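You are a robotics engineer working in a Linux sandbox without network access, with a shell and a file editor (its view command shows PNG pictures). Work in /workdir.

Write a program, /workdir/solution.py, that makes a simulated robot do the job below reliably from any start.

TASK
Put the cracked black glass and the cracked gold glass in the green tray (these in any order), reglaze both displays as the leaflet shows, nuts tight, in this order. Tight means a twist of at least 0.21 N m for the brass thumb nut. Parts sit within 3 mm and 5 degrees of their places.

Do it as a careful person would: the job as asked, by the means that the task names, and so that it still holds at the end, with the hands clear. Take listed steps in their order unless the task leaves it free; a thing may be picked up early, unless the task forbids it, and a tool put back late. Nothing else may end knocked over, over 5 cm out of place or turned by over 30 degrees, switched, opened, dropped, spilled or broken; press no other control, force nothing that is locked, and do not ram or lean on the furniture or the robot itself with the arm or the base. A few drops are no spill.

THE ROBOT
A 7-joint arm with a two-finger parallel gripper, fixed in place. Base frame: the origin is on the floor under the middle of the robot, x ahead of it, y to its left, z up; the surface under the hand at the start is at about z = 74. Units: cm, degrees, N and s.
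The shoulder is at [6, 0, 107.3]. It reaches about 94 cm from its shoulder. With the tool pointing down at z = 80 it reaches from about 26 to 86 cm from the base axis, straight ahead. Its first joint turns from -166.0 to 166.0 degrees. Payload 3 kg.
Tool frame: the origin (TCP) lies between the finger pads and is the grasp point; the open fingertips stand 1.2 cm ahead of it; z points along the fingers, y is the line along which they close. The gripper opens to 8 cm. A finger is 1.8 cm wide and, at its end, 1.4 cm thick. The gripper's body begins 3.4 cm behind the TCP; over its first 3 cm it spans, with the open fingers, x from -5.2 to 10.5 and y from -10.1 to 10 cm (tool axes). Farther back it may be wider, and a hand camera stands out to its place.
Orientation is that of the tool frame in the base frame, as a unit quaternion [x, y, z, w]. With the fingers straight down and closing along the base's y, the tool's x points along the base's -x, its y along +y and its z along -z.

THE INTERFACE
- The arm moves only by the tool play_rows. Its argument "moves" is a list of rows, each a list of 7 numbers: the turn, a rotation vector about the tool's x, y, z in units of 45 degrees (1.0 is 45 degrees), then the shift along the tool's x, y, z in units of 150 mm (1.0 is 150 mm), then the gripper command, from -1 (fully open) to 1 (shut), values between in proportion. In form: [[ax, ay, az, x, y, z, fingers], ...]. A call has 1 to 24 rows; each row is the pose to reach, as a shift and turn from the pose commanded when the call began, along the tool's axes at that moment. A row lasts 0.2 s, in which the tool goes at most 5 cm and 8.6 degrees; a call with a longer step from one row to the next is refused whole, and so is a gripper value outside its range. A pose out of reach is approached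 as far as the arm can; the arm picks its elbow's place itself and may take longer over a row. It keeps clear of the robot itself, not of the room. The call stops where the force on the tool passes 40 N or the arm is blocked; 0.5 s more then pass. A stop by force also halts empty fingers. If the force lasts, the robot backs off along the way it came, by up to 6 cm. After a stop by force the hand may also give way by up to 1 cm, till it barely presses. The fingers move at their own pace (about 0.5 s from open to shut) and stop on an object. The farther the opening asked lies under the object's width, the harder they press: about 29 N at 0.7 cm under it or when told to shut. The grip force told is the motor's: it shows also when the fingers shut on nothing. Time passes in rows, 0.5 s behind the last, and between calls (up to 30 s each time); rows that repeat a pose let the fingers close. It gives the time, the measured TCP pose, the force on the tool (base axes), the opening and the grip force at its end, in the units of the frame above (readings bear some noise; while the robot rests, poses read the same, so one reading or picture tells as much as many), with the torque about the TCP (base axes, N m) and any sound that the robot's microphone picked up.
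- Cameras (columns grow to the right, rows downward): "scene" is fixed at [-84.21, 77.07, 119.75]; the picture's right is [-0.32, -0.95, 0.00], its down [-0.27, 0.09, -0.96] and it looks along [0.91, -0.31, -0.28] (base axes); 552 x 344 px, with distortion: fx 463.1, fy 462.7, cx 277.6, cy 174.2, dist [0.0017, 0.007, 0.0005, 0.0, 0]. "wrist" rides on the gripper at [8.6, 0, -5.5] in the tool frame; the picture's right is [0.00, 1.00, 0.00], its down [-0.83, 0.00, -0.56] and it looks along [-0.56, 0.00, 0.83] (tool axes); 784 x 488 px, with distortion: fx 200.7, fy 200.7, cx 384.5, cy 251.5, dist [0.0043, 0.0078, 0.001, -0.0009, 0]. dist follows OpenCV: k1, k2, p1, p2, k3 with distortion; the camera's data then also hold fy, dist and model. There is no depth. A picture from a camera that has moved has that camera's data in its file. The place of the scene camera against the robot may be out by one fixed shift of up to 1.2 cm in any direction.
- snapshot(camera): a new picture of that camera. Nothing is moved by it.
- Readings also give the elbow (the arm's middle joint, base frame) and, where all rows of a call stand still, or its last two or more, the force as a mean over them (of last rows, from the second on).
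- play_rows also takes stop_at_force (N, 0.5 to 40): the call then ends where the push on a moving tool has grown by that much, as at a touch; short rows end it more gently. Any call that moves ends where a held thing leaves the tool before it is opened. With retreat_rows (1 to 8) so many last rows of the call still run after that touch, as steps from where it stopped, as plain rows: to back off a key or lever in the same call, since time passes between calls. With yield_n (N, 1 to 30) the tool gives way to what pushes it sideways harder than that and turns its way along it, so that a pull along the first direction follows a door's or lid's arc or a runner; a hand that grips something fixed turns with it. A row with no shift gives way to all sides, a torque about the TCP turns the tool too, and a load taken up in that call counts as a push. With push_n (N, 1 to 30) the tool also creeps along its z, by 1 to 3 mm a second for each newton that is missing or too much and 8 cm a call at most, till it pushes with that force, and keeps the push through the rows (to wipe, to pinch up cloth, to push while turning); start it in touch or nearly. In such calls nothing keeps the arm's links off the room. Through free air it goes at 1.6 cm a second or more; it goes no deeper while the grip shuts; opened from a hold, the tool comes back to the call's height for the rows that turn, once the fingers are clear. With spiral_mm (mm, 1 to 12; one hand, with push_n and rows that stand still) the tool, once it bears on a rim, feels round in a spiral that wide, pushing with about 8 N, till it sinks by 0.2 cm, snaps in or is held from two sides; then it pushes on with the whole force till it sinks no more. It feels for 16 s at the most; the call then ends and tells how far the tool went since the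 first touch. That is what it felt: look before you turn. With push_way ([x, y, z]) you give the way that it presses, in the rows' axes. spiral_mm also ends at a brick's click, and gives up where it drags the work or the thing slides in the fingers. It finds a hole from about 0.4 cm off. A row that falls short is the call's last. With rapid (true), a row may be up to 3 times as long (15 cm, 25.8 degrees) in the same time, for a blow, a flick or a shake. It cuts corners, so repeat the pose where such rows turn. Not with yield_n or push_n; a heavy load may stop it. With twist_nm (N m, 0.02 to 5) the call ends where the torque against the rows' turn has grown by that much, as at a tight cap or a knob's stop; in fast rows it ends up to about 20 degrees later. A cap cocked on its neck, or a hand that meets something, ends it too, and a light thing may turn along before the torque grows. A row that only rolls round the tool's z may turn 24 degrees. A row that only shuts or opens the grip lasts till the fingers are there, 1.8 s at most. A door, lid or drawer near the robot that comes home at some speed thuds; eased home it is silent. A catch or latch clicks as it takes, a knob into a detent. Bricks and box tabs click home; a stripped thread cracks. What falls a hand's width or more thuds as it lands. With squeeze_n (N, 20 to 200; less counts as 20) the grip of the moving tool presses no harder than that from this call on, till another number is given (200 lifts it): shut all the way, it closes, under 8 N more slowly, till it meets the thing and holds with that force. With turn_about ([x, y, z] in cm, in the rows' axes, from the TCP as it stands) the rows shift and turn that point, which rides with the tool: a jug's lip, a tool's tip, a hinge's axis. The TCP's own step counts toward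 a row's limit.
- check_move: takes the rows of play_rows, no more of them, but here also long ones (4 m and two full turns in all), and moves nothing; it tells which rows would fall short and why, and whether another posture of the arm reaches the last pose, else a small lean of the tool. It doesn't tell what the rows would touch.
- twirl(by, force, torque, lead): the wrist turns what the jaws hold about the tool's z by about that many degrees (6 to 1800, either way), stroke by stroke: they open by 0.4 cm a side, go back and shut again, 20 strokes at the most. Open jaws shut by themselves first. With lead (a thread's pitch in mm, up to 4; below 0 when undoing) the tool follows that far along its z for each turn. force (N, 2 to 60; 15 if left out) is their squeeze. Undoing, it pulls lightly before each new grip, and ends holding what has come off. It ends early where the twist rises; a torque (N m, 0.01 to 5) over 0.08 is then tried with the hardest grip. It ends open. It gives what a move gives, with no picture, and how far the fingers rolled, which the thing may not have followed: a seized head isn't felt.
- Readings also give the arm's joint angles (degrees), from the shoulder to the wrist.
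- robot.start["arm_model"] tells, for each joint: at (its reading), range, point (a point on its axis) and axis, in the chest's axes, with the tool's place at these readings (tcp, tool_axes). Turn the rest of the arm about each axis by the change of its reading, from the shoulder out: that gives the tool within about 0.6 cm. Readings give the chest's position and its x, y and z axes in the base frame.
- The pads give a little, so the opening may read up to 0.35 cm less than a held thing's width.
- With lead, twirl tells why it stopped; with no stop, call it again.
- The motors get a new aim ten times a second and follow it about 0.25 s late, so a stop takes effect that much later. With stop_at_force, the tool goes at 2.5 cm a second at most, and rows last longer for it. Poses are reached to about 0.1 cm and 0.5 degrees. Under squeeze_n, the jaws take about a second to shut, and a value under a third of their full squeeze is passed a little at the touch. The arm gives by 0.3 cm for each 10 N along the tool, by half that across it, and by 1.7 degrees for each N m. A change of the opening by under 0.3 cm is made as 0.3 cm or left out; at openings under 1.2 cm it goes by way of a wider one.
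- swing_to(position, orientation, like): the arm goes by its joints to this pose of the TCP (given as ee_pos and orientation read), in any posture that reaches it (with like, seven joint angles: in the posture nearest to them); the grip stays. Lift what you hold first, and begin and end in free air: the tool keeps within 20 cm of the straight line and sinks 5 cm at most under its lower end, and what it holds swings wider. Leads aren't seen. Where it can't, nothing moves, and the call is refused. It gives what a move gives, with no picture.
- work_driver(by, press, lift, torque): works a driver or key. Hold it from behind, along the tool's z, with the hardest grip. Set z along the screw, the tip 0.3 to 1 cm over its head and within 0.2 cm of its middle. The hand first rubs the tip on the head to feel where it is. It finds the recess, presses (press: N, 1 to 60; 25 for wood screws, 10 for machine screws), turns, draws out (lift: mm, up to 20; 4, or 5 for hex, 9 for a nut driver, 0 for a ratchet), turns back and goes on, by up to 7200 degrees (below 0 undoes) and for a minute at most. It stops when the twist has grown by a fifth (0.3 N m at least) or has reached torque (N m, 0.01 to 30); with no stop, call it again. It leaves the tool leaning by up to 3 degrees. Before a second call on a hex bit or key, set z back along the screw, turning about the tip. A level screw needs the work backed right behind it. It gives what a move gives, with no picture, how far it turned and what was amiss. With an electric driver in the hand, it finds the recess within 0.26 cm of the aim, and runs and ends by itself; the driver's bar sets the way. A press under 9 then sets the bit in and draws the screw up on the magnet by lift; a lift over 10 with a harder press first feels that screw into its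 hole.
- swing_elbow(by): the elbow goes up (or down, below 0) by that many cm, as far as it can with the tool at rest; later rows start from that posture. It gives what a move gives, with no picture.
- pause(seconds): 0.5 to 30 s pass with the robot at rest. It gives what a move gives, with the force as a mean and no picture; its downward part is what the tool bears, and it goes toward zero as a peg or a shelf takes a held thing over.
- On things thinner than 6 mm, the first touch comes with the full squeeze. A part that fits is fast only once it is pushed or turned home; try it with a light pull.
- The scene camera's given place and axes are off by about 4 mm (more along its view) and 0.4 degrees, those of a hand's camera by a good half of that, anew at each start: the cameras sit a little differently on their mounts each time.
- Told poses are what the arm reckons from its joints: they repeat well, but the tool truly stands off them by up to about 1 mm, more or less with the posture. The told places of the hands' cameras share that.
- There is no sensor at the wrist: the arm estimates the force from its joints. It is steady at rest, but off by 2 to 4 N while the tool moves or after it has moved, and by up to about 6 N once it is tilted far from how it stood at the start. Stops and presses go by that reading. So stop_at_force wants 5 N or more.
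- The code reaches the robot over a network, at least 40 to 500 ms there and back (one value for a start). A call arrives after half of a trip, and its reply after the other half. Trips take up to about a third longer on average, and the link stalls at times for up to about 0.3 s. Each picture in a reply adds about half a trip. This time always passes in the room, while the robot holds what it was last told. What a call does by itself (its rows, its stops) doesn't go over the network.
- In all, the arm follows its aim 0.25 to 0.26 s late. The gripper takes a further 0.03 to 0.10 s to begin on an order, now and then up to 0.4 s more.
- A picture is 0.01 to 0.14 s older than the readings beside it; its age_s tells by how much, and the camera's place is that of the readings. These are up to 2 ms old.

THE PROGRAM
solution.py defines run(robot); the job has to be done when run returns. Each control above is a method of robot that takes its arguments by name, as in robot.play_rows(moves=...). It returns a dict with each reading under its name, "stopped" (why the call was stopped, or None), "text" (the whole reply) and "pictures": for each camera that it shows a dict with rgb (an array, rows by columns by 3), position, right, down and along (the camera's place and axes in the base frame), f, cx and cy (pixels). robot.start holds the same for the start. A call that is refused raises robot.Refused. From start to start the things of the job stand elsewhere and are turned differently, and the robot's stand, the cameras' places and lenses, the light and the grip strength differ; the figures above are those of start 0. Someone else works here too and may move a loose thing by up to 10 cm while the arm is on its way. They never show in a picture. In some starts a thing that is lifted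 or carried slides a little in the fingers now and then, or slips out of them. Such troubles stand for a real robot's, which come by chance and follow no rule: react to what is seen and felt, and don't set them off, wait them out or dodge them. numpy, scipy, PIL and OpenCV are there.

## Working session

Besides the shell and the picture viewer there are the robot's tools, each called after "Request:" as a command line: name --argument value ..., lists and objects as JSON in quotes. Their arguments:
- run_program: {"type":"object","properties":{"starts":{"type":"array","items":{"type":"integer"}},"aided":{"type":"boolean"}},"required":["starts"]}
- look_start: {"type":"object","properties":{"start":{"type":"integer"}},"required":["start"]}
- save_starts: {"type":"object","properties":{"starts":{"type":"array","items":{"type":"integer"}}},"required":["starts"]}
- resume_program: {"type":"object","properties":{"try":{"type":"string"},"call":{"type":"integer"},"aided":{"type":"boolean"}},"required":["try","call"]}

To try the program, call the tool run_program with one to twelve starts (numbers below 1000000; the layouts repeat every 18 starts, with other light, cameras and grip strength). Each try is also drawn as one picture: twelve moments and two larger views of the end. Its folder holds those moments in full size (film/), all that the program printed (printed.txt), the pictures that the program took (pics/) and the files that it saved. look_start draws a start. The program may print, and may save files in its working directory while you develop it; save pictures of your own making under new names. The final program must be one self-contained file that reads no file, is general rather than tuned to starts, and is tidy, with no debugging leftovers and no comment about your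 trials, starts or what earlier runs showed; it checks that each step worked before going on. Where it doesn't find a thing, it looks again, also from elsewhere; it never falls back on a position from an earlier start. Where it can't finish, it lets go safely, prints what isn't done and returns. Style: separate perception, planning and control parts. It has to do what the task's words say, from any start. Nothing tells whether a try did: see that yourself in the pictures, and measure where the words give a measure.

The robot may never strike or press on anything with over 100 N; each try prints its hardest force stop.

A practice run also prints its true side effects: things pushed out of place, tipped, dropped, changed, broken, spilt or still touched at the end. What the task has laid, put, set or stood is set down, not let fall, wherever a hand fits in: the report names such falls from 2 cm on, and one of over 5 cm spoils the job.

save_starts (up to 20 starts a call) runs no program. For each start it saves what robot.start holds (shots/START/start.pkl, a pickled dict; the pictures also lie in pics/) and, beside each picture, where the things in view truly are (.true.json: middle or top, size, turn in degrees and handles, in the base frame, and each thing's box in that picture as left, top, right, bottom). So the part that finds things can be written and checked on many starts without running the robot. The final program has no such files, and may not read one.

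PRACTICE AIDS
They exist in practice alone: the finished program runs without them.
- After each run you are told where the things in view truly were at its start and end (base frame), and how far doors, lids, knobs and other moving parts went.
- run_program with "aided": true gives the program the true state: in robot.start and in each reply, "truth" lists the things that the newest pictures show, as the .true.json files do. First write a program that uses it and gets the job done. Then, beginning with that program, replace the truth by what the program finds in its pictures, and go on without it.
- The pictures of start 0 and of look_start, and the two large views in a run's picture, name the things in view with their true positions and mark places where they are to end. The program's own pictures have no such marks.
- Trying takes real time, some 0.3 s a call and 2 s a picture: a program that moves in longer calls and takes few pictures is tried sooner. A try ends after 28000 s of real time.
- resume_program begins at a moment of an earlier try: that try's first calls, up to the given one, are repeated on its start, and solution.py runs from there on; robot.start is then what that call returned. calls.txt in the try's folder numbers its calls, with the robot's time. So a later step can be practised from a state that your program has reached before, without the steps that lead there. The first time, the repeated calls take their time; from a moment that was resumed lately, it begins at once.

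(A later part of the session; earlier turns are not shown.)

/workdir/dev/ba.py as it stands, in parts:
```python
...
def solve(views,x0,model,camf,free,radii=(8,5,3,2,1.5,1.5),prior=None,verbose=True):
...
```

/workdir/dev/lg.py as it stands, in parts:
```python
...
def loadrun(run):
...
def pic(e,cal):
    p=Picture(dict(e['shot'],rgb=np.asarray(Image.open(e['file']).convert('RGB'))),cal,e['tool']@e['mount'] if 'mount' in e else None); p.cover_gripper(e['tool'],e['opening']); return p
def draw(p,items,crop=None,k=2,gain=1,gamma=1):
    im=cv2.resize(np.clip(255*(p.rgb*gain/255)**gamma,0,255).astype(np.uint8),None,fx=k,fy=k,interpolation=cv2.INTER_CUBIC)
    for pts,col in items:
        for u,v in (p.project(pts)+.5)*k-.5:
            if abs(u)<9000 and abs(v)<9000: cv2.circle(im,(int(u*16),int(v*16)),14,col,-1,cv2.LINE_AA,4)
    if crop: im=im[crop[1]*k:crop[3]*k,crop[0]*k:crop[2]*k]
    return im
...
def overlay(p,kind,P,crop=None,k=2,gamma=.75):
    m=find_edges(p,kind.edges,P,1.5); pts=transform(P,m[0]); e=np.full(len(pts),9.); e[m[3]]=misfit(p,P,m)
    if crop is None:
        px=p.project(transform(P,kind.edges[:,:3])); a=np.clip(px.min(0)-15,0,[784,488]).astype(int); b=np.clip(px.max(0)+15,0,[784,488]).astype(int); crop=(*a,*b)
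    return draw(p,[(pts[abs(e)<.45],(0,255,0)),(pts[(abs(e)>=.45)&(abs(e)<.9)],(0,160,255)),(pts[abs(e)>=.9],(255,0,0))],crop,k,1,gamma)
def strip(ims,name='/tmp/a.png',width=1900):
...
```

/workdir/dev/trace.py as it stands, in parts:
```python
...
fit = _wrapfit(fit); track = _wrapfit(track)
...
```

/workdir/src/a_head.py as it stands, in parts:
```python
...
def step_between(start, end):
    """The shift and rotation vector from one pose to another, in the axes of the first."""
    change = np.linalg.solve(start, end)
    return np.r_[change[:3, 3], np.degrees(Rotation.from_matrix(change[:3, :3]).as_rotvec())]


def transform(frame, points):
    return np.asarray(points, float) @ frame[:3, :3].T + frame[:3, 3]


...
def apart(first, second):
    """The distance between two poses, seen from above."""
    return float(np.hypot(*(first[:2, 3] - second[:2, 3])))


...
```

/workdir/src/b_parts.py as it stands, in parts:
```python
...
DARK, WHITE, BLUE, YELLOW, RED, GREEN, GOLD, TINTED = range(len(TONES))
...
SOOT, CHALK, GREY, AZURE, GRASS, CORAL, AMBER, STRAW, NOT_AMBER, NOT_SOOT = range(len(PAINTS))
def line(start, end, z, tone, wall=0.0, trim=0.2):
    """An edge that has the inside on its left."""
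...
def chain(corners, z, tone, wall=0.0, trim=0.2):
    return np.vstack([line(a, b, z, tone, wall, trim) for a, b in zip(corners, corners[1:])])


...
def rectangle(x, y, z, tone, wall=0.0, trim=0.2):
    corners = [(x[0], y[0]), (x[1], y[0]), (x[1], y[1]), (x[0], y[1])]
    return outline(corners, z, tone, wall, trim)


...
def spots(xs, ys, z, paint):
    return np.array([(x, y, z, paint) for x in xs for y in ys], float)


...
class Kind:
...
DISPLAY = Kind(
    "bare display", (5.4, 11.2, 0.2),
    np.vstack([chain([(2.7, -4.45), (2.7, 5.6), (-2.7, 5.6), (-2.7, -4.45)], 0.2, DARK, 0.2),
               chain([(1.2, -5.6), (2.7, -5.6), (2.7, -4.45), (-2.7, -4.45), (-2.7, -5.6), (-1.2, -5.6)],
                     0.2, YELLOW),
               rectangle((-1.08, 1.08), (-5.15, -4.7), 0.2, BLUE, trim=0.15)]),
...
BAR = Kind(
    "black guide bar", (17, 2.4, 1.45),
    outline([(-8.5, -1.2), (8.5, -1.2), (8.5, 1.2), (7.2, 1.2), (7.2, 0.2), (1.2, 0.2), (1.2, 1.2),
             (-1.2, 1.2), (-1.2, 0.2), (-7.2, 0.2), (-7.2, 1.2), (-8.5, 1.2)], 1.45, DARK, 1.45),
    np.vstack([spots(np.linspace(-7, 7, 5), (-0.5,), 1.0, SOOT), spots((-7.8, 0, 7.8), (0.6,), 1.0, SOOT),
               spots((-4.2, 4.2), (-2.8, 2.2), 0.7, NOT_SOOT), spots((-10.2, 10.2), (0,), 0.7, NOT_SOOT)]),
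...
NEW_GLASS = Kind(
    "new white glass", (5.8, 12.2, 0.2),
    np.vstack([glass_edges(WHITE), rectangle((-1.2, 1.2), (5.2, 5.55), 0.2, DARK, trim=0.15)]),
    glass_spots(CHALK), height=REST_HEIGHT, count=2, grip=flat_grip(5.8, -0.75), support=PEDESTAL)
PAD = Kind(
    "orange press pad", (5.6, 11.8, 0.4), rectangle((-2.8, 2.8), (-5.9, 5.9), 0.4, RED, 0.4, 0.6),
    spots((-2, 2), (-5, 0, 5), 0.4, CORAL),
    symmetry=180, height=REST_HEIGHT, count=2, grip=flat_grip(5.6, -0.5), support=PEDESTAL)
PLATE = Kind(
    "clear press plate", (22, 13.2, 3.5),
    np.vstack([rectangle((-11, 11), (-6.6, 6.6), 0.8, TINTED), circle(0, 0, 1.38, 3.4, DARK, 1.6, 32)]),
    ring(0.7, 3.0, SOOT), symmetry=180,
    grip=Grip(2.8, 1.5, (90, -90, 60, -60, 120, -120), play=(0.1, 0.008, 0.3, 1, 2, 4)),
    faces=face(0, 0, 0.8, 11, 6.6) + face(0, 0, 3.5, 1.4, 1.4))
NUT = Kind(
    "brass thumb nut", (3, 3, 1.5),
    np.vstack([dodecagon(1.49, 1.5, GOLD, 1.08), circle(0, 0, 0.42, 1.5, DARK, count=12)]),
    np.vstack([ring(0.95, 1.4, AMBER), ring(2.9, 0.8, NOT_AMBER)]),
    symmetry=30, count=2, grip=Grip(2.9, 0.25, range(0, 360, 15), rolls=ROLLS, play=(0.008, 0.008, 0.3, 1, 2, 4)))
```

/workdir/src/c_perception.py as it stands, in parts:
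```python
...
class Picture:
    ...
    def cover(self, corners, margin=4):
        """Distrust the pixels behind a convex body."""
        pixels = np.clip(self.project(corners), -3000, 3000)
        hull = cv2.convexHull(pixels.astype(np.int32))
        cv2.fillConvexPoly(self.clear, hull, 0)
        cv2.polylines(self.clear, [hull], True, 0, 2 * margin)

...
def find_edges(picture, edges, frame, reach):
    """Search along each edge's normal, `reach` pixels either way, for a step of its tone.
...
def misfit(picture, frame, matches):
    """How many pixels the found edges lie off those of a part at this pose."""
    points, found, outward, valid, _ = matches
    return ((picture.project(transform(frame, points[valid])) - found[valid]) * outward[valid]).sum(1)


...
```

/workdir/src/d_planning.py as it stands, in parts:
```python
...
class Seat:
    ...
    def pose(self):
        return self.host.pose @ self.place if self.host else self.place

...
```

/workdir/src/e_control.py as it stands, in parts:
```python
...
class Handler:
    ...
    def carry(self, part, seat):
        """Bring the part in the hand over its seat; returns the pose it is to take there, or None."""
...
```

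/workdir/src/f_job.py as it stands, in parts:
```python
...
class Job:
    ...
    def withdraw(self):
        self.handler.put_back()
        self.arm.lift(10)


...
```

View /workdir/runs/029_start124/film.png

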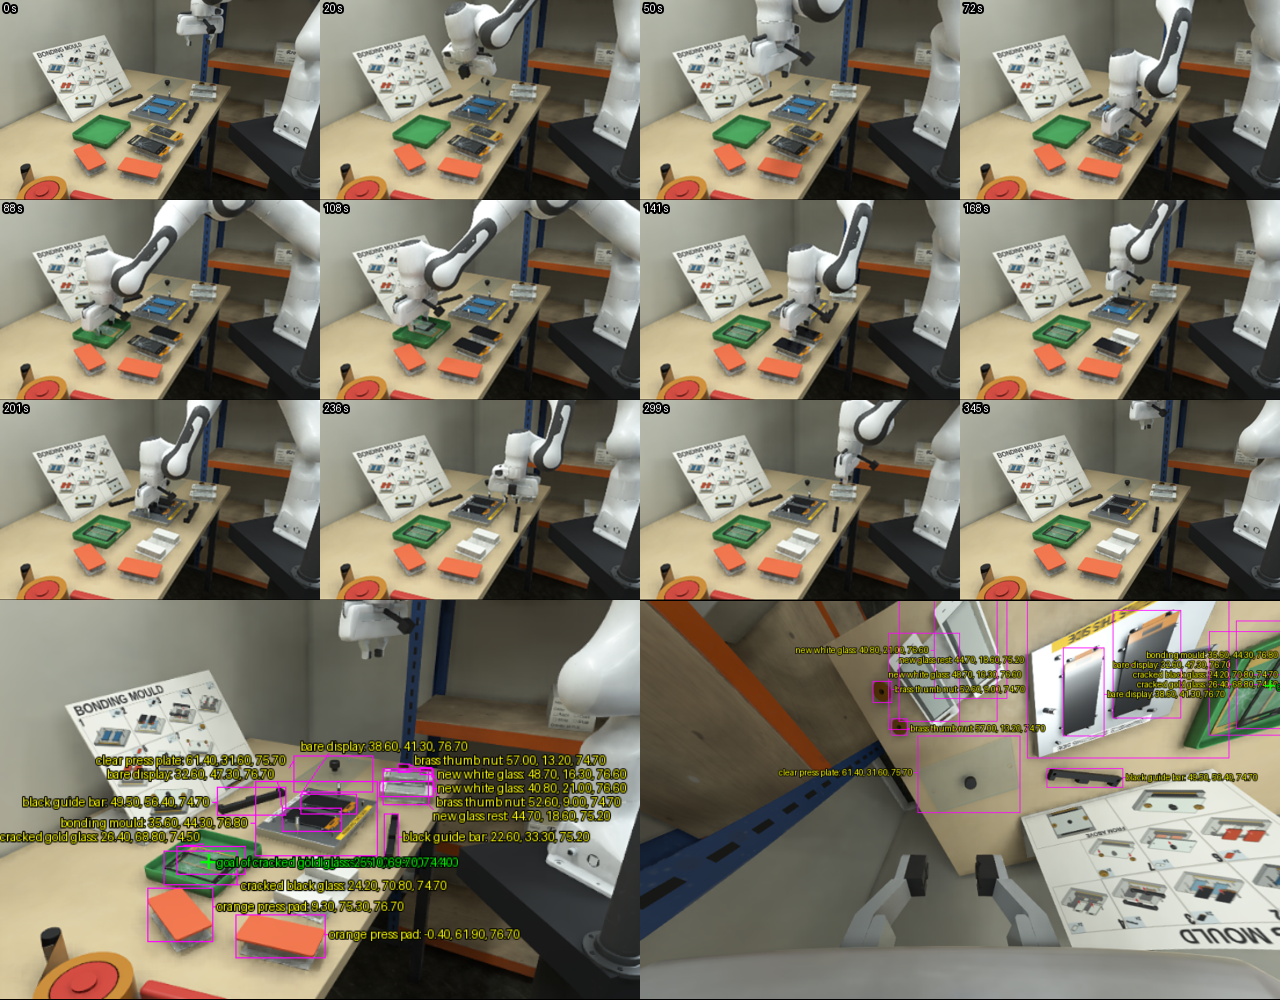

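```bash
cd /workdir && cat > /tmp/v1.py <<'E'
exec(open('/workdir/dev/lg.py').read())
M,cal,E=loadrun('029_start124')
ims=[]
for e in E:
    if e['call'] in (139,144,146,154,156,162):
        p=pic(e,cal); ims.append(draw(p,[],(180,60,620,420),1,1,.7)); print(e['call'],e['label'],[t for t in e['truth'] if 'bar' in t['name']])
strip(ims)
E
python3 /tmp/v1.py; grep -i -n "tipp\|side effect\|true" runs/029_start124/printed.txt | head
```

```text
139 pick<transfer<bring [{'name': 'bare display', 'centre': [32.6, 47.3, 76.7], 'size': [5.4, 11.2, 0.2], 'yaw': -45.0, 'tilt': 0, 'foot_top_z': [76.6, 76.8]}, {'name': 'black guide bar', 'centre': [49.5, 56.4, 74.7], 'size': [17.0, 2.4, 1.5], 'yaw': 109.0, 'tilt': 0, 'foot_top_z': [74.0, 75.5]}, {'name': 'bare display', 'centre': [38.6, 41.3, 76.7], 'size': [5.4, 11.2, 0.2], 'yaw': -45.0, 'tilt': 0, 'foot_top_z': [76.6, 76.8]}, {'name': 'black guide bar', 'centre': [28.9, 32.3, 74.7], 'size': [17.0, 2.4, 1.5], 'yaw': 140.0, 'tilt': 0, 'foot_top_z': [74.0, 75.5]}]
144 look<view<look_for [{'name': 'bare display', 'centre': [32.6, 47.3, 76.7], 'size': [5.4, 11.2, 0.2], 'yaw': -45.0, 'tilt': 0, 'foot_top_z': [76.6, 76.8]}, {'name': 'black guide bar', 'centre': [49.5, 56.4, 74.7], 'size': [17.0, 2.4, 1.5], 'yaw': 109.0, 'tilt': 0, 'foot_top_z': [74.0, 75.5]}, {'name': 'bare display', 'centre': [38.6, 41.3, 76.7], 'size': [5.4, 11.2, 0.2], 'yaw': -45.0, 'tilt': 0, 'foot_top_z': [76.6, 76.8]}, {'name': 'black guide bar', 'centre': [29.3, 32.4, 75.2], 'size': [17.0, 2.4, 1.5], 'yaw': 150.0, 'tilt': 90, 'foot_top_z': [74.0, 76.4]}]
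146 look<view<look_for [{'name': 'bare display', 'centre': [32.6, 47.3, 76.7], 'size': [5.4, 11.2, 0.2], 'yaw': -45.0, 'tilt': 0, 'foot_top_z': [76.6, 76.8]}, {'name': 'black guide bar', 'centre': [49.5, 56.4, 74.7], 'size': [17.0, 2.4, 1.5], 'yaw': 109.0, 'tilt': 0, 'foot_top_z': [74.0, 75.5]}, {'name': 'bare display', 'centre': [38.6, 41.3, 76.7], 'size': [5.4, 11.2, 0.2], 'yaw': -45.0, 'tilt': 0, 'foot_top_z': [76.6, 76.8]}, {'name': 'black guide bar', 'centre': [29.3, 32.4, 75.2], 'size': [17.0, 2.4, 1.5], 'yaw': 150.0, 'tilt': 90, 'foot_top_z': [74.0, 76.4]}]
156 approach<pick<transfer [{'name': 'bare display', 'centre': [32.6, 47.3, 76.7], 'size': [5.4, 11.2, 0.2], 'yaw': -45.0, 'tilt': 0, 'foot_top_z': [76.6, 76.8]}, {'name': 'black guide bar', 'centre': [49.5, 56.4, 74.7], 'size': [17.0, 2.4, 1.5], 'yaw': 109.0, 'tilt': 0, 'foot_top_z': [74.0, 75.5]}, {'name': 'bare display', 'centre': [38.6, 41.3, 76.7], 'size': [5.4, 11.2, 0.2], 'yaw': -45.0, 'tilt': 0, 'foot_top_z': [76.6, 76.8]}, {'name': 'black guide bar', 'centre': [22.3, 32.8, 75.2], 'size': [17.0, 2.4, 1.5], 'yaw': 150.0, 'tilt': 90, 'foot_top_z': [74.0, 76.4]}]
162 pick<transfer<bring [{'name': 'bare display', 'centre': [32.6, 47.3, 76.7], 'size': [5.4, 11.2, 0.2], 'yaw': -45.0, 'tilt': 0, 'foot_top_z': [76.6, 76.8]}, {'name': 'black guide bar', 'centre': [49.5, 56.4, 74.7], 'size': [17.0, 2.4, 1.5], 'yaw': 109.0, 'tilt': 0, 'foot_top_z': [74.0, 75.5]}, {'name': 'bare display', 'centre': [38.6, 41.3, 76.7], 'size': [5.4, 11.2, 0.2], 'yaw': -45.0, 'tilt': 0, 'foot_top_z': [76.6, 76.8]}, {'name': 'black guide bar', 'centre': [22.3, 32.8, 75.2], 'size': [17.0, 2.4, 1.5], 'yaw': 150.0, 'tilt': 90, 'foot_top_z': [74.0, 76.4]}]
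```

View /tmp/a.png

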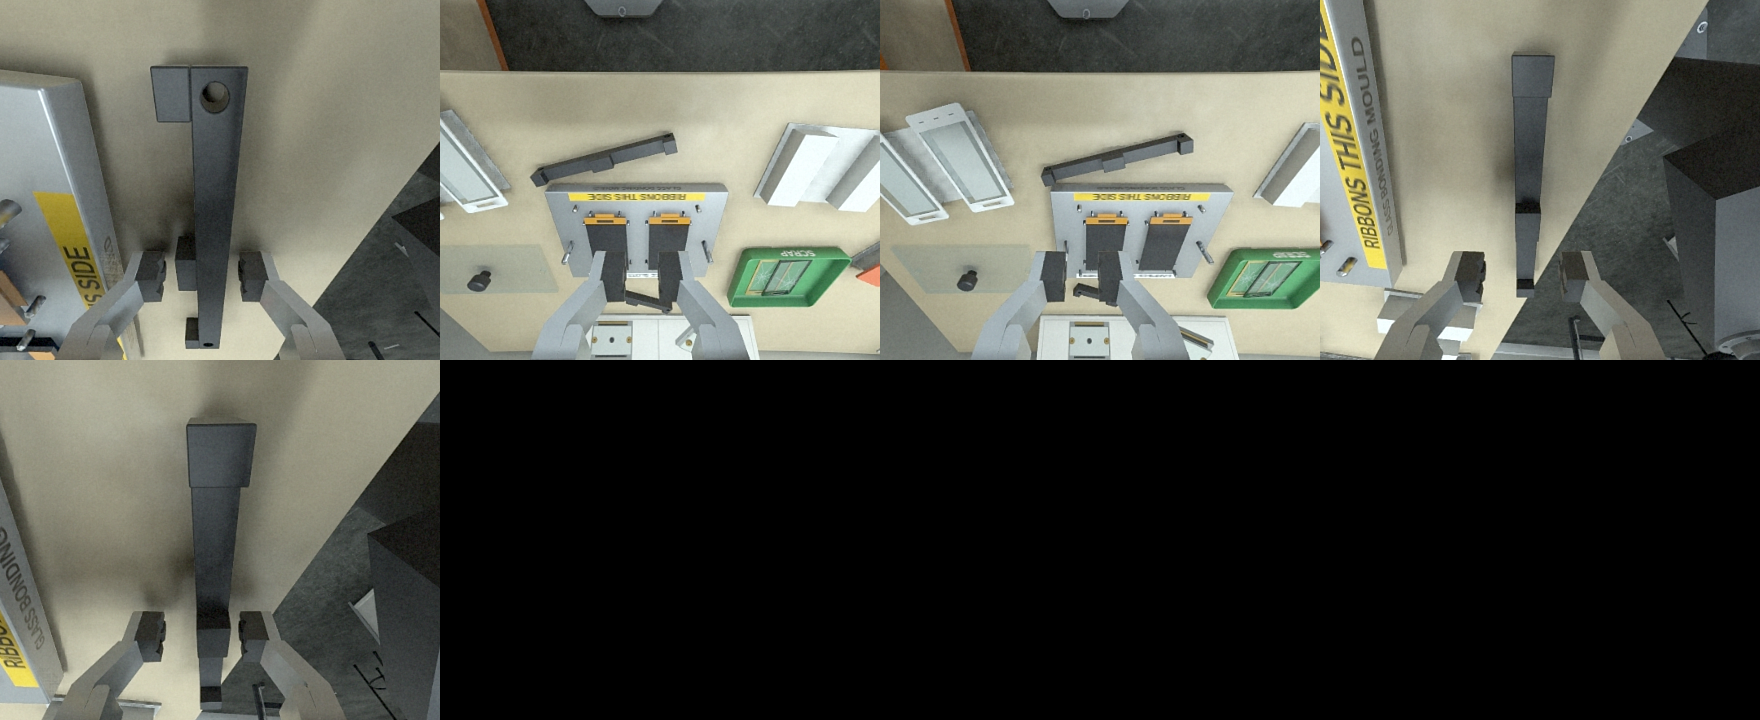

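```bash
cd /workdir && cat dev/exp6.py; grep -B3 -A4 "left the tool" runs/02[6789]*/trace.txt | cut -c1-200 | grep -v "^--" | head -90
```

```text
def run(robot):
    _S['robot'] = robot
    arm = Arm.__new__(Arm); arm.robot = robot; arm.reading = robot.start; arm.asked_opening = 4.3
    arm.kinematics = Kinematics.__new__(Kinematics); arm.kinematics.shoulder = np.array([6, 0, 107.3])
    M = pose(35.6849, 37.1933, 76.0629, -45.016)
    tq = lambda: arm.reading['ft_torque'][2]
    def rest(n, s=0.5):
        o = []
        for _ in range(n): arm.reading = robot.pause(seconds=s); o.append(tq())
        return np.array(o)
    def over(x):
        arm.set_opening(4.3); arm.lift(3.5); st = M @ pose(x); T = tool_pose(*st[:2, 3], M[2, 3] + 2.2 + .45 + 1.2, 0)
        T = tool_pose(*T[:3, 3], arm.kinematics.bearing(T) + 150); arm.move(raised(T, 3.5)); arm.settle(raised(T, .5)); arm.lower(T); return T
    def roll(a, step, **k):
        t = arm.tool; r = arm.play([t @ pose(yaw=b) for b in np.arange(step, a + .01, step)] + [t @ pose(yaw=a)] * 2, **k)
        return r, step_between(t, arm.tool)[5]
    T = over(-9.8)
    note('noise', rest(8), rest(4, 3), arm.reading['text'].replace('\n', ' | ')[:600])
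    for step in (3, 8):
        for th in (.05, .1, .15, .2, .25):
            arm.move(T @ pose(yaw=20)); arm.move(T); z = tq(); r, a = roll(60, step, twist_nm=th); note('free', step, th, bool(r), f'{a:.0f} {z:.2f} {tq():.2f}')
    for x in (-9.8, 9.8, -9.8):
        T = over(x)
        for stroke in range(2):
            arm.set_opening(4.3); arm.move(T); z = rest(3); arm.set_opening(0); out = []
            for k in range(30):
                t = T @ pose(yaw=4 * k + 4); arm.play([t] * 4); out.append(f'{tq()*100:.0f}/{arm.opening*100-280:.0f}')
            arm.set_opening(4.3); note('curve', x, z, *out, rest(3), f'{arm.reading["gripper_force"]}')
    for step in (3, 8):
        for th in (.2, .25, .3, .35, .4):
            arm.set_opening(4.3); arm.move(T); arm.set_opening(0); z = tq(); r, a = roll(66 if step == 3 else 120, step, twist_nm=th); note('tight', step, th, bool(r), f'{a:.0f} {z:.2f} {tq():.2f}')
    for th in (.2, .25, .3):
        arm.set_opening(4.3); arm.move(T); arm.reading = robot.twirl(by=120, force=60, torque=th, lead=1.0); note('twirl', th, arm.reading['stopped'], arm.reading.get('fingers rolled'), arm.reading['text'].replace('\n', ' | ')[-330:])
    arm.set_opening(4.3); arm.lift(6)
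runs/027_start5/trace.txt-  #234 refresh      (29.10 -8.84 0.49 y-15.6 t0.0,0.0) m0.98 moved 0.07/0.1 err[-0.03  0.  ]
runs/027_start5/trace.txt-  grasp h90 [-0.    2.   -0.75] lean 0 open 7.2
runs/027_start5/trace.txt-  #240 refresh      (29.11 -8.82 0.48 y-15.6 t-0.1,-0.0) m0.95 moved 0.02/0.1 err[-0.02  0.01]
runs/027_start5/trace.txt:  #242 STOP lift<pick<transfer: in row 3: the held thing left the tool; the commanded pose is  F=[1.7, 0.7, 0.6] w=4.88
runs/027_start5/trace.txt-  put_back holding=False
runs/027_start5/trace.txt-  LOOK_FOR new white glass #242
runs/027_start5/trace.txt-   found (34.35 -10.97 -1.85 y-6.9 t-0.0,3.1)
runs/027_start5/trace.txt-  put_back holding=False
runs/027_start6/trace.txt-  #154 refresh      (4.39 15.90 -2.07 y19.3 t-0.0,0.1) m0.83 moved 0.11/0.1 err[-0.07  0.02]
runs/027_start6/trace.txt-  grasp h-0 [0.  0.  0.4] lean 0 open 3.8
runs/027_start6/trace.txt-  #160 refresh      (4.39 15.92 -2.08 y19.2 t-0.0,0.1) m0.81 moved 0.08/0.1 err[-0.06  0.03]
runs/027_start6/trace.txt:  #163 STOP travel<carry<place: in row 5: the held thing left the tool; the commanded pose is  F=[0.7, -0.4, -1.0] w=1.34
runs/027_start6/trace.txt-  put_back holding=False
runs/027_start6/trace.txt-  LOOK_FOR black guide bar #163
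runs/027_start6/trace.txt-   found (3.74 17.20 -2.03 y22.0 t0.0,0.0)
runs/027_start6/trace.txt-  #170 refresh      (3.76 17.22 -2.03 y21.9 t-0.0,-0.0) m0.87 moved 0.04/0.1 err[0.02 0.  ]
runs/027_start6/trace.txt-  grasp h180 [-0.    0.    0.52] lean 6 open 3.8
runs/027_start6/trace.txt-  #176 refresh      (3.75 17.21 -2.05 y21.9 t-0.0,-0.0) m0.78 moved 0.05/0.0 err[ 0. -0.]
runs/027_start6/trace.txt:  #179 STOP travel<carry<place: in row 9: the held thing left the tool; the commanded pose is  F=[2.0, -1.0, -0.7] w=1.34
runs/027_start6/trace.txt-  put_back holding=False
runs/027_start6/trace.txt-  LOOK_FOR black guide bar #179
runs/027_start6/trace.txt-   found (3.14 15.36 -2.04 y0.1 t0.0,-0.0)
runs/027_start6/trace.txt-  #186 refresh      (3.14 15.36 -2.05 y0.1 t-0.0,0.0) m0.84 moved 0.05/0.1 err[-0.04  0.02]
runs/027_start8/trace.txt-  #86 refresh      (-19.26 -9.25 0.45 y5.6 t-0.1,0.0) m0.76 moved 0.07/0.1 err[0.04 0.14]
runs/027_start8/trace.txt-  grasp h90 [-0.    2.   -0.75] lean 0 open 6.8
runs/027_start8/trace.txt-  #92 refresh      (-19.26 -9.24 0.50 y5.7 t-0.1,-0.0) m0.68 moved 0.02/0.1 err[0.05 0.16]
runs/027_start8/trace.txt:  #95 STOP travel<carry<place: in row 13: the held thing left the tool; the commanded pose is F=[-0.8, 0.3, 0.8] w=4.59
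runs/027_start8/trace.txt-  put_back holding=False
runs/027_start8/trace.txt-  LOOK_FOR bare display #95
runs/027_start8/trace.txt-   found (-1.98 -2.14 0.77 y-2.6 t-3.0,0.0)
runs/027_start8/trace.txt-  #102 refresh      (-1.98 -2.12 0.74 y-3.0 t-2.3,-0.1) m0.77 moved 0.03/0.9 err[0.1  0.08]
runs/029_start108/trace.txt-  #134 refresh      (0.76 -16.31 -2.04 y170.0 t-0.0,0.0) m0.92 moved 0.05/0.1 err[-0.02  0.01]
runs/029_start108/trace.txt-  grasp h0 [-0.   0.   0.4] lean 0 open 3.8
runs/029_start108/trace.txt-  #140 refresh      (0.77 -16.31 -2.04 y170.0 t-0.0,0.1) m0.89 moved 0.05/0.1 err[-0.03 -0.  ]
runs/029_start108/trace.txt:  #143 STOP travel<go_to<carry: in row 2: the held thing left the tool; the commanded pose is  F=[1.6, 1.3, 0.0] w=1.62
runs/029_start108/trace.txt-  put_back holding=False
runs/029_start108/trace.txt-  LOOK_FOR black guide bar #143
runs/029_start108/trace.txt-   found (0.81 -16.31 -2.05 y169.8 t-0.0,0.0)
runs/029_start108/trace.txt-  #150 refresh      (0.79 -16.25 -2.03 y169.7 t-0.0,0.0) m0.91 moved 0.07/0.1 err[0.04 0.03]
runs/029_start111/trace.txt-  #182 refresh      (21.29 -7.53 0.42 y4.6 t0.0,0.0) m1.00 moved 0.09/0.0 err[ 0.01 -0.01]
runs/029_start111/trace.txt-  grasp h90 [ 0.    2.   -0.75] lean 0 open 7.2
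runs/029_start111/trace.txt-  #188 refresh      (21.29 -7.53 0.44 y4.7 t-0.0,0.0) m0.98 moved 0.06/0.0 err[ 0.01 -0.02]
runs/029_start111/trace.txt:  #191 STOP travel<go_to<carry: in row 9: the held thing left the tool; the commanded pose is  F=[2.0, 0.5, -0.1] w=4.96
runs/029_start111/trace.txt-  put_back holding=False
runs/029_start111/trace.txt-  LOOK_FOR new white glass #191
runs/029_start111/trace.txt-   found (14.21 -3.10 -1.02 y0.1 t-0.1,21.3)
runs/029_start111/trace.txt-  put_back holding=False
runs/029_start122/trace.txt-  #156 refresh      (-5.39 17.13 -2.04 y-139.1 t-0.0,0.0) m0.89 moved 0.09/0.2 err[-0.03 -0.04]
runs/029_start122/trace.txt-  grasp h-0 [0.  0.  0.4] lean 0 open 3.8
runs/029_start122/trace.txt-  #162 refresh      (-5.39 17.13 -2.05 y-139.2 t-0.0,-0.0) m0.84 moved 0.05/0.1 err[-0.03 -0.04]
runs/029_start122/trace.txt:  #165 STOP travel<go_to<carry: in row 4: the held thing left the tool; the commanded pose is  F=[1.9, 0.1, -0.3] w=1.63
runs/029_start122/trace.txt-  put_back holding=False
runs/029_start122/trace.txt-  LOOK_FOR black guide bar #165
runs/029_start122/trace.txt-   found (-5.63 17.02 -2.06 y-134.4 t-0.0,-0.0)
runs/029_start122/trace.txt-  #172 refresh      (-5.66 16.98 -2.00 y-134.3 t-0.0,-0.0) m0.87 moved 0.05/0.1 err[-0.03 -0.05]
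runs/029_start122/trace.txt-chest position: [-0.02, 0.01, 107.3]
runs/029_start122/trace.txt-chest axes: [[1.0, 0.0, 0.0003], [0.0, 1.0, -0.0001], [-0.0003, 0.0001, 1.0]]
runs/029_start122/trace.txt-  put_back holding=False
runs/029_start122/trace.txt:  #485 STOP spy<lift<withdraw: in row 11: the held thing left the tool; the commanded pose is F=[1.0, -0.2, -1.1] w=1.3
runs/029_start122/trace.txt-real 1132s cpu 22s pictures 119
runs/029_start124/trace.txt-  #133 refresh      (3.69 -13.27 -2.02 y5.0 t-0.0,-0.1) m0.91 moved 0.04/0.2 err[-0.09 -0.08]
runs/029_start124/trace.txt-  grasp h180 [0.  0.  0.4] lean 0 open 3.8
runs/029_start124/trace.txt-  #139 refresh      (3.67 -13.28 -2.03 y5.0 t-0.0,-0.1) m0.87 moved 0.03/0.1 err[-0.11 -0.08]
runs/029_start124/trace.txt:  #142 STOP travel<go_to<carry: in row 4: the held thing left the tool; the commanded pose is  F=[-0.2, -0.6, -0.7] w=1.6
runs/029_start124/trace.txt-  put_back holding=False
runs/029_start124/trace.txt-  LOOK_FOR black guide bar #142
runs/029_start124/trace.txt-   found (3.81 -12.71 -1.25 y14.8 t2.2,-0.4)
runs/029_start124/trace.txt-  #149 refresh      (3.81 -12.78 -1.08 y17.3 t2.6,-2.1) m0.12 moved 0.19/3.1 err[ 6.94 -0.32]
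```

```bash
cd /workdir
cat > /tmp/v2.py <<'E'
exec(open('/workdir/dev/lg.py').read())
LM=Kind('m',(23,18,.5),np.vstack([rectangle((-8.5, 8.5), (-8.9, -7.7), 0, YELLOW),rectangle((-8.5, 8.5), (7.7, 8.9), 0, WHITE),rectangle((-11.5,11.5),(-9,9),0,BLUE,2.0,.6)]),spots((-5,5),(-8.3,),0,AMBER))
M,cal,E=loadrun('029_start119')
ims=[]
L=[e for e in E if e['label'].startswith('measure_hold<carry') or 'gap_under' in e['label']]
print(len(L))
for e in [L[i] for i in (2,4,5,6,8,10,11,12,14)]:
    p=pic(e,cal); ims.append(overlay(p,LM,M,(80,0,700,420),1))
strip(ims)
E
python3 /tmp/v2.py
```

```text
28
```

View /tmp/a.png

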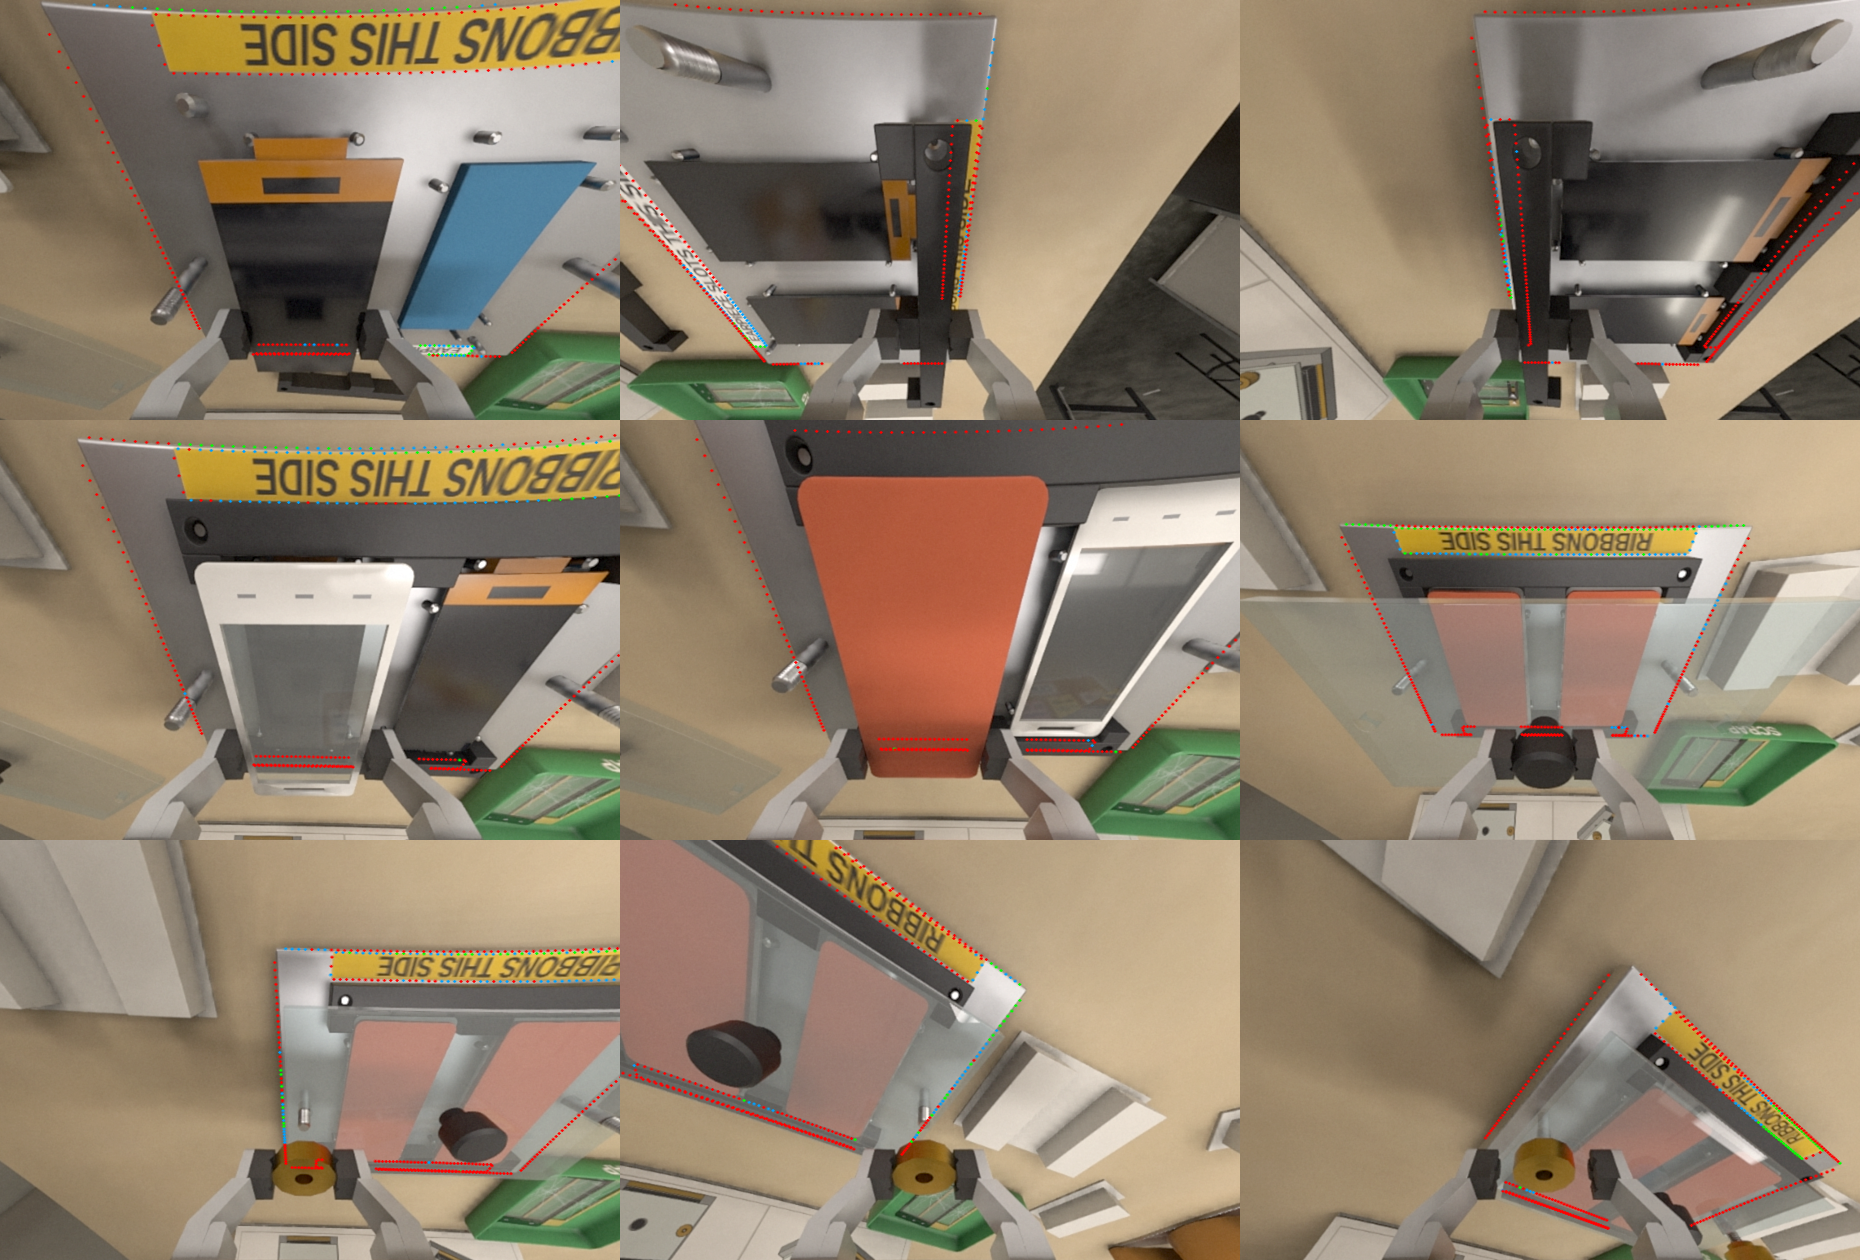

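```bash
cd /workdir && cat > /tmp/v3.py <<'E'
exec(open('/workdir/dev/lg.py').read())
# outline offsets in the calibration pictures
for run in ('029_start119','029_start108','029_start113','029_start115'):
    M,cal,E=loadrun(run)
    P=[pic(e,cal) for e in E[2:11]]
    out=[]
    for nm,ed in (('-y',line((-11.5,-9),(11.5,-9),0,BLUE,2,.6)),('+x',line((11.5,-9),(11.5,9),0,BLUE,2,.6)),('+y',line((11.5,9),(-11.5,9),0,BLUE,2,.6)),('-x',line((-11.5,9),(-11.5,-9),0,BLUE,2,.6))):
        top=[];bot=[]
        for p in P:
            m=find_edges(p,ed,M,4)
            if m[3].sum()<5: continue
            e=misfit(p,M,m); n=np.r_[ed[0,3:5],0]; e2=misfit(p,M@pose(*(n*.01)),m); d=-e/((e2-e)/.01); z=m[0][m[3],2]
            top+=list(d[z>-1]); bot+=list(d[z<-1])
        q=lambda a: f'{np.median(a):+.2f}±{np.subtract(*np.percentile(a,[75,25])):.2f}({len(a)})' if len(a) else '-'
        out.append(f'{nm} top {q(top)} bot {q(bot)}')
    print(run,' | '.join(out))
E
python3 /tmp/v3.py
```

```text
029_start119 -y top -0.05±0.29(240) bot - | +x top -0.09±0.05(372) bot - | +y top -0.07±0.06(558) bot - | -x top -0.05±0.07(346) bot -
029_start108 -y top -0.06±0.32(242) bot - | +x top -0.12±0.07(374) bot - | +y top -0.07±0.05(572) bot - | -x top -0.07±0.06(378) bot -
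029_start113 -y top -0.05±0.31(347) bot - | +x top -0.12±0.07(376) bot - | +y top -0.08±0.04(591) bot - | -x top -0.10±0.05(382) bot -
029_start115 -y top -0.04±0.29(249) bot - | +x top -0.12±0.08(375) bot - | +y top -0.05±0.05(592) bot - | -x top -0.09±0.05(381) bot -
```

```bash
cd /workdir && cat > /tmp/v4.py <<'E'
exec(open('/workdir/dev/lg.py').read())
X,Y=11.41,8.93
LM=Kind('m',(23,18,.5),np.vstack([rectangle((-8.5, 8.5), (-8.9, -7.7), 0, YELLOW),rectangle((-8.5, 8.5), (7.7, 8.9), 0, WHITE),
 chain([(8.5,-Y),(X,-Y),(X,Y),(8.5,Y)],0,BLUE,2.,.3),chain([(-8.5,Y),(-X,Y),(-X,-Y),(-8.5,-Y)],0,BLUE,2.,.3)]),spots((-10,10),(-8,8),0,GREY))
for run in sys.argv[1:]:
    M,cal,E=loadrun(run); print(run)
    for e in E:
        if not(e['label'].startswith('measure_hold<carry') or 'gap_under' in e['label'] or e['label'].startswith('check')): continue
        if apart(e['tool'],M)>12: continue
        p=pic(e,cal); nm=''
        for n,g,P,m in e['fits']:
            K=[k for k in (DISPLAY,BAR,NEW_GLASS,PAD,PLATE,NUT) if k.name==n]
            if K and K[0] is not PLATE and 'carry' in e['label']: p.cover(transform(P,K[0].corners))
            nm=n.split()[-1]; PP=P
        s=fit(LM,M,[p],(.3,.3,.04,.05,.05,1.5),(8,5,2.5,1.5)); d=step_between(M,s.pose)
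        T=[t for t in e['truth'] if t['name']=='bonding mould']
        print(f"  {e['call']:4d} {e['label'][:5]} {nm:8s} d={d[[0,1,2,5]]} sup{s.support:.2f} vis{s.visible:.2f}", (T[0]['centre'],T[0]['yaw']) if T else '', np.linalg.solve(s.pose,PP)[:2,3] if 'check' in e['label'] else '', np.linalg.solve(M,PP)[:2,3] if 'check' in e['label'] else '')
E
python3 /tmp/v4.py 029_start119 029_start123
```

```text
029_start119
   101 measu display  d=[-0.04 -0.04 -0.05 -0.12] sup0.79 vis0.57 ([46.2, 47.8, 76.8], -45.0)  
   111 check display  d=[-0.03 -0.02 -0.03 -0.1 ] sup0.81 vis0.82 ([46.2, 47.8, 76.8], -45.0) [4.24 0.02] [ 4.21 -0.01]
   125 measu display  d=[-0.09 -0.05 -0.03  0.01] sup0.94 vis0.58 ([46.2, 47.8, 76.8], -45.0)  
   135 check display  d=[-0.04 -0.04 -0.   -0.02] sup0.95 vis0.80 ([46.2, 47.8, 76.8], -45.0) [-4.18  0.05] [-4.22  0.01]
   148 measu bar      d=[ 0.03 -0.05 -0.01 -0.12] sup0.84 vis0.58 ([46.2, 47.8, 76.8], -45.0)  
   158 check bar      d=[ 0.07 -0.04 -0.   -0.08] sup0.82 vis0.83 ([46.2, 47.8, 76.8], -45.0) [-0.01 -6.35] [ 0.05 -6.39]
   168 measu bar      d=[ 0.03 -0.07 -0.04  0.06] sup0.19 vis0.49 ([46.2, 47.8, 76.8], -45.0)  
   178 check bar      d=[ 0.03 -0.01 -0.02 -0.01] sup0.59 vis0.87 ([46.2, 47.8, 76.8], -45.0) [0.03 6.31] [0.06 6.29]
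   192 measu glass    d=[-0.   -0.02 -0.07 -0.1 ] sup0.70 vis0.63 ([46.2, 47.8, 76.8], -45.0)  
   234 check glass    d=[-0.02 -0.05 -0.05 -0.1 ] sup0.59 vis0.82 ([46.2, 47.8, 76.8], -45.0) [4.19 0.1 ] [4.17 0.04]
   248 measu glass    d=[-0.05 -0.03 -0.03  0.08] sup0.86 vis0.63 ([46.2, 47.8, 76.8], -45.0)  
   290 check glass    d=[-0.04 -0.02 -0.04  0.02] sup0.68 vis0.79 ([46.2, 47.8, 76.8], -45.0) [-4.18  0.01] [-4.22 -0.  ]
   306 measu pad      d=[-0.01  0.28 -0.06 -0.31] sup0.35 vis0.48 ([46.2, 47.8, 76.8], -45.0)  
   316 check pad      d=[ 0.01 -0.   -0.05 -0.19] sup0.58 vis0.71 ([46.2, 47.8, 76.8], -45.0) [4.31 0.05] [4.32 0.03]
   330 measu pad      d=[-0.07 -0.03 -0.02 -0.02] sup0.74 vis0.63 ([46.2, 47.8, 76.8], -45.0)  
   340 check pad      d=[-0.08 -0.03 -0.05  0.01] sup0.71 vis0.86 ([46.2, 47.8, 76.8], -45.0) [-4.11  0.01] [-4.19 -0.02]
   353 measu plate    d=[-0.03 -0.02 -0.03 -0.08] sup0.75 vis0.84 ([46.2, 47.8, 76.8], -45.0)  
   363 check plate    d=[-0.01 -0.02 -0.03 -0.01] sup0.76 vis0.83 ([46.2, 47.8, 76.8], -45.0) [-0.03  0.06] [-0.04  0.04]
   376 measu nut      d=[ 0.04 -0.03 -0.07 -0.08] sup0.57 vis0.78 ([46.2, 47.8, 76.8], -45.0)  
   386 check nut      d=[ 0.06 -0.06 -0.08 -0.12] sup0.54 vis0.90 ([46.2, 47.8, 76.8], -45.0) [9.72 0.12] [9.77 0.04]
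   401 measu nut      d=[-0.07 -0.06 -0.04 -0.01] sup0.59 vis0.61 ([46.2, 47.8, 76.8], -45.0)  
   411 check nut      d=[-0.06 -0.05 -0.03  0.04] sup0.58 vis0.72 ([46.2, 47.8, 76.8], -45.0) [-9.82  0.08] [-9.87  0.02]
   414 gap_u          d=[-0.47 -0.01 -0.01 -0.29] sup0.59 vis0.77 ([46.2, 47.8, 76.8], -45.0)  
   420 gap_u          d=[-0.57 -0.04 -0.04 -0.28] sup0.54 vis0.79 ([46.2, 47.8, 76.8], -45.0)  
   426 gap_u          d=[-0.55 -0.04 -0.08 -0.2 ] sup0.58 vis0.79 ([46.2, 47.8, 76.8], -45.0)  
   432 gap_u          d=[-0.03  0.04  0.01 -0.26] sup0.45 vis0.52 ([46.2, 47.8, 76.8], -45.0)  
   438 gap_u          d=[-0.1   0.03  0.02 -0.44] sup0.53 vis0.52 ([46.2, 47.8, 76.8], -45.0)  
   446 gap_u          d=[ 0.03 -0.06  0.02 -0.11] sup0.49 vis0.56 ([46.2, 47.8, 76.8], -45.0)  
   452 gap_u          d=[-0.01 -0.13 -0.03 -0.19] sup0.54 vis0.51 ([46.2, 47.8, 76.8], -45.0)  
   458 gap_u          d=[ 0.   -0.11  0.03 -0.17] sup0.50 vis0.50 ([46.2, 47.8, 76.8], -45.0)  
   464 gap_u          d=[ 0.58 -0.04 -0.08  0.02] sup0.59 vis0.79 ([46.2, 47.8, 76.8], -45.0)  
   469 gap_u          d=[ 0.57 -0.05 -0.1   0.04] sup0.59 vis0.79 ([46.2, 47.8, 76.8], -45.0)  
   475 gap_u          d=[-0.02 -0.06 -0.02 -0.04] sup0.19 vis0.82 ([46.2, 47.8, 76.8], -45.0)  
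   498 gap_u          d=[-0.57  0.   -0.04 -0.55] sup0.64 vis0.78 ([46.2, 47.8, 76.8], -45.0)  
   504 gap_u          d=[-0.08  0.11  0.   -0.65] sup0.36 vis0.50 ([46.2, 47.8, 76.8], -45.0)  
   528 gap_u          d=[-0.04 -0.01  0.05 -0.26] sup0.42 vis0.54 ([46.2, 47.8, 76.8], -45.0)  
   534 gap_u          d=[-0.18 -0.18 -0.14 -0.36] sup0.54 vis0.51 ([46.2, 47.8, 76.8], -45.0)  
029_start123
    96 measu display  d=[ 0.07 -0.05 -0.03 -0.  ] sup0.92 vis0.56 ([49.8, 44.3, 76.8], -45.0)  
   106 check display  d=[ 0.05 -0.02 -0.01 -0.09] sup0.89 vis0.80 ([49.8, 44.3, 76.8], -45.0) [ 4.17 -0.01] [ 4.22 -0.04]
   120 measu display  d=[-0.01 -0.04 -0.06  0.08] sup0.92 vis0.58 ([49.8, 44.3, 76.8], -45.0)  
   130 check display  d=[-0.01 -0.02 -0.04  0.04] sup0.89 vis0.83 ([49.8, 44.3, 76.8], -45.0) [-4.19  0.02] [-4.2 -0. ]
   143 measu bar      d=[ 0.01 -0.01 -0.04  0.17] sup0.85 vis0.54 ([49.8, 44.3, 76.8], -45.0)  
   153 check bar      d=[ 0.01 -0.   -0.02  0.09] sup0.77 vis0.83 ([49.8, 44.3, 76.8], -45.0) [-0.08 -6.38] [-0.06 -6.38]
   166 measu bar      d=[-0.04  0.08 -0.02  0.01] sup0.48 vis0.56 ([49.8, 44.3, 76.8], -45.0)  
   176 check bar      d=[-0.01  0.07 -0.    0.1 ] sup0.64 vis0.82 ([49.8, 44.3, 76.8], -45.0) [0.   6.35] [-0.02  6.42]
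   190 measu glass    d=[ 0.02 -0.02 -0.05 -0.12] sup0.61 vis0.62 ([49.8, 44.3, 76.8], -45.0)  
   224 check glass    d=[ 0.05 -0.01 -0.05 -0.13] sup0.52 vis0.82 ([49.8, 44.3, 76.8], -45.0) [ 4.14 -0.02] [ 4.19 -0.04]
   238 measu glass    d=[-0.01 -0.02 -0.03 -0.04] sup0.60 vis0.62 ([49.8, 44.3, 76.8], -45.0)  
   248 check glass    d=[-0.01 -0.01 -0.03  0.03] sup0.52 vis0.82 ([49.8, 44.3, 76.8], -45.0) [-4.26  0.01] [-4.27 -0.  ]
   262 measu pad      d=[ 0.01 -0.04 -0.04 -0.04] sup0.59 vis0.63 ([49.8, 44.3, 76.8], -45.0)  
   272 check pad      d=[ 0.01  0.01 -0.03 -0.09] sup0.54 vis0.86 ([49.8, 44.3, 76.8], -45.0) [4.04 0.04] [4.05 0.04]
   288 measu pad      d=[-0.   -0.   -0.04 -0.02] sup0.73 vis0.65 ([49.8, 44.3, 76.8], -45.0)  
   298 check pad      d=[-0.02 -0.01 -0.03 -0.  ] sup0.62 vis0.87 ([49.8, 44.3, 76.8], -45.0) [-4.2   0.02] [-4.22  0.01]
   319 measu plate    d=[ 0.01  0.01 -0.05 -0.01] sup0.80 vis0.80 ([49.8, 44.3, 76.8], -45.0)  
   329 check plate    d=[-0.   -0.01 -0.04 -0.07] sup0.84 vis0.78 ([49.8, 44.3, 76.8], -45.0) [0.08 0.03] [0.08 0.03]
   342 measu nut      d=[-0.08  0.02 -0.09 -0.18] sup0.79 vis0.78 ([49.8, 44.3, 76.8], -45.0)  
   352 check nut      d=[-0.03  0.01 -0.1  -0.17] sup0.78 vis0.89 ([49.8, 44.3, 76.8], -45.0) [9.81 0.13] [9.78 0.1 ]
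   367 measu nut      d=[-0.02  0.01 -0.03  0.07] sup0.58 vis0.60 ([49.8, 44.3, 76.8], -45.0)  
   377 check nut      d=[-0.05  0.04  0.01  0.41] sup0.67 vis0.70 ([49.8, 44.3, 76.8], -45.0) [-9.78  0.09] [-9.82  0.06]
   380 gap_u          d=[-0.45  0.04  0.01 -0.21] sup0.57 vis0.76 ([49.8, 44.3, 76.8], -45.0)  
   386 gap_u          d=[-0.49  0.04  0.02 -0.21] sup0.55 vis0.79 ([49.8, 44.3, 76.8], -45.0)  
   392 gap_u          d=[-0.55  0.02 -0.06 -0.34] sup0.55 vis0.78 ([49.7, 44.3, 76.8], -45.0)  
   398 gap_u          d=[-0.01 -0.19  0.01  0.02] sup0.38 vis0.51 ([49.7, 44.3, 76.8], -45.0)  
   405 gap_u          d=[0.   0.03 0.07 0.39] sup0.57 vis0.57 ([49.7, 44.3, 76.8], -45.0)  
   411 gap_u          d=[-0.01 -0.04 -0.04  0.03] sup0.45 vis0.52 ([49.7, 44.3, 76.8], -45.0)  
   417 gap_u          d=[-0.03 -0.05 -0.03 -0.08] sup0.48 vis0.53 ([49.7, 44.2, 76.8], -45.0)  
   423 gap_u          d=[-0.06 -0.05 -0.07  0.17] sup0.56 vis0.63 ([49.7, 44.3, 76.8], -45.0)  
   428 gap_u          d=[-0.03 -0.04 -0.07  0.13] sup0.56 vis0.63 ([49.7, 44.3, 76.8], -45.0)  
   434 gap_u          d=[-0.07 -0.06 -0.04  0.11] sup0.71 vis0.75 ([49.7, 44.3, 76.8], -45.0)  
   457 gap_u          d=[-0.45  0.02 -0.02 -0.23] sup0.57 vis0.77 ([49.7, 44.3, 76.8], -45.0)  
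   463 gap_u          d=[-0.02 -0.15 -0.03 -0.07] sup0.38 vis0.50 ([49.7, 44.3, 76.8], -45.0)  
   486 gap_u          d=[0.03 0.1  0.01 0.57] sup0.42 vis0.55 ([49.8, 44.3, 76.8], -44.0)  
   492 gap_u          d=[0.02 0.09 0.   0.44] sup0.46 vis0.51 ([49.8, 44.3, 76.8], -45.0)  
   515 gap_u          d=[-0.47  0.1  -0.04  0.29] sup0.62 vis0.76 ([49.8, 44.3, 76.8], -44.0)  
   521 gap_u          d=[-0.49  0.08 -0.06  0.34] sup0.54 vis0.78 ([49.8, 44.3, 76.8], -44.0)  
```

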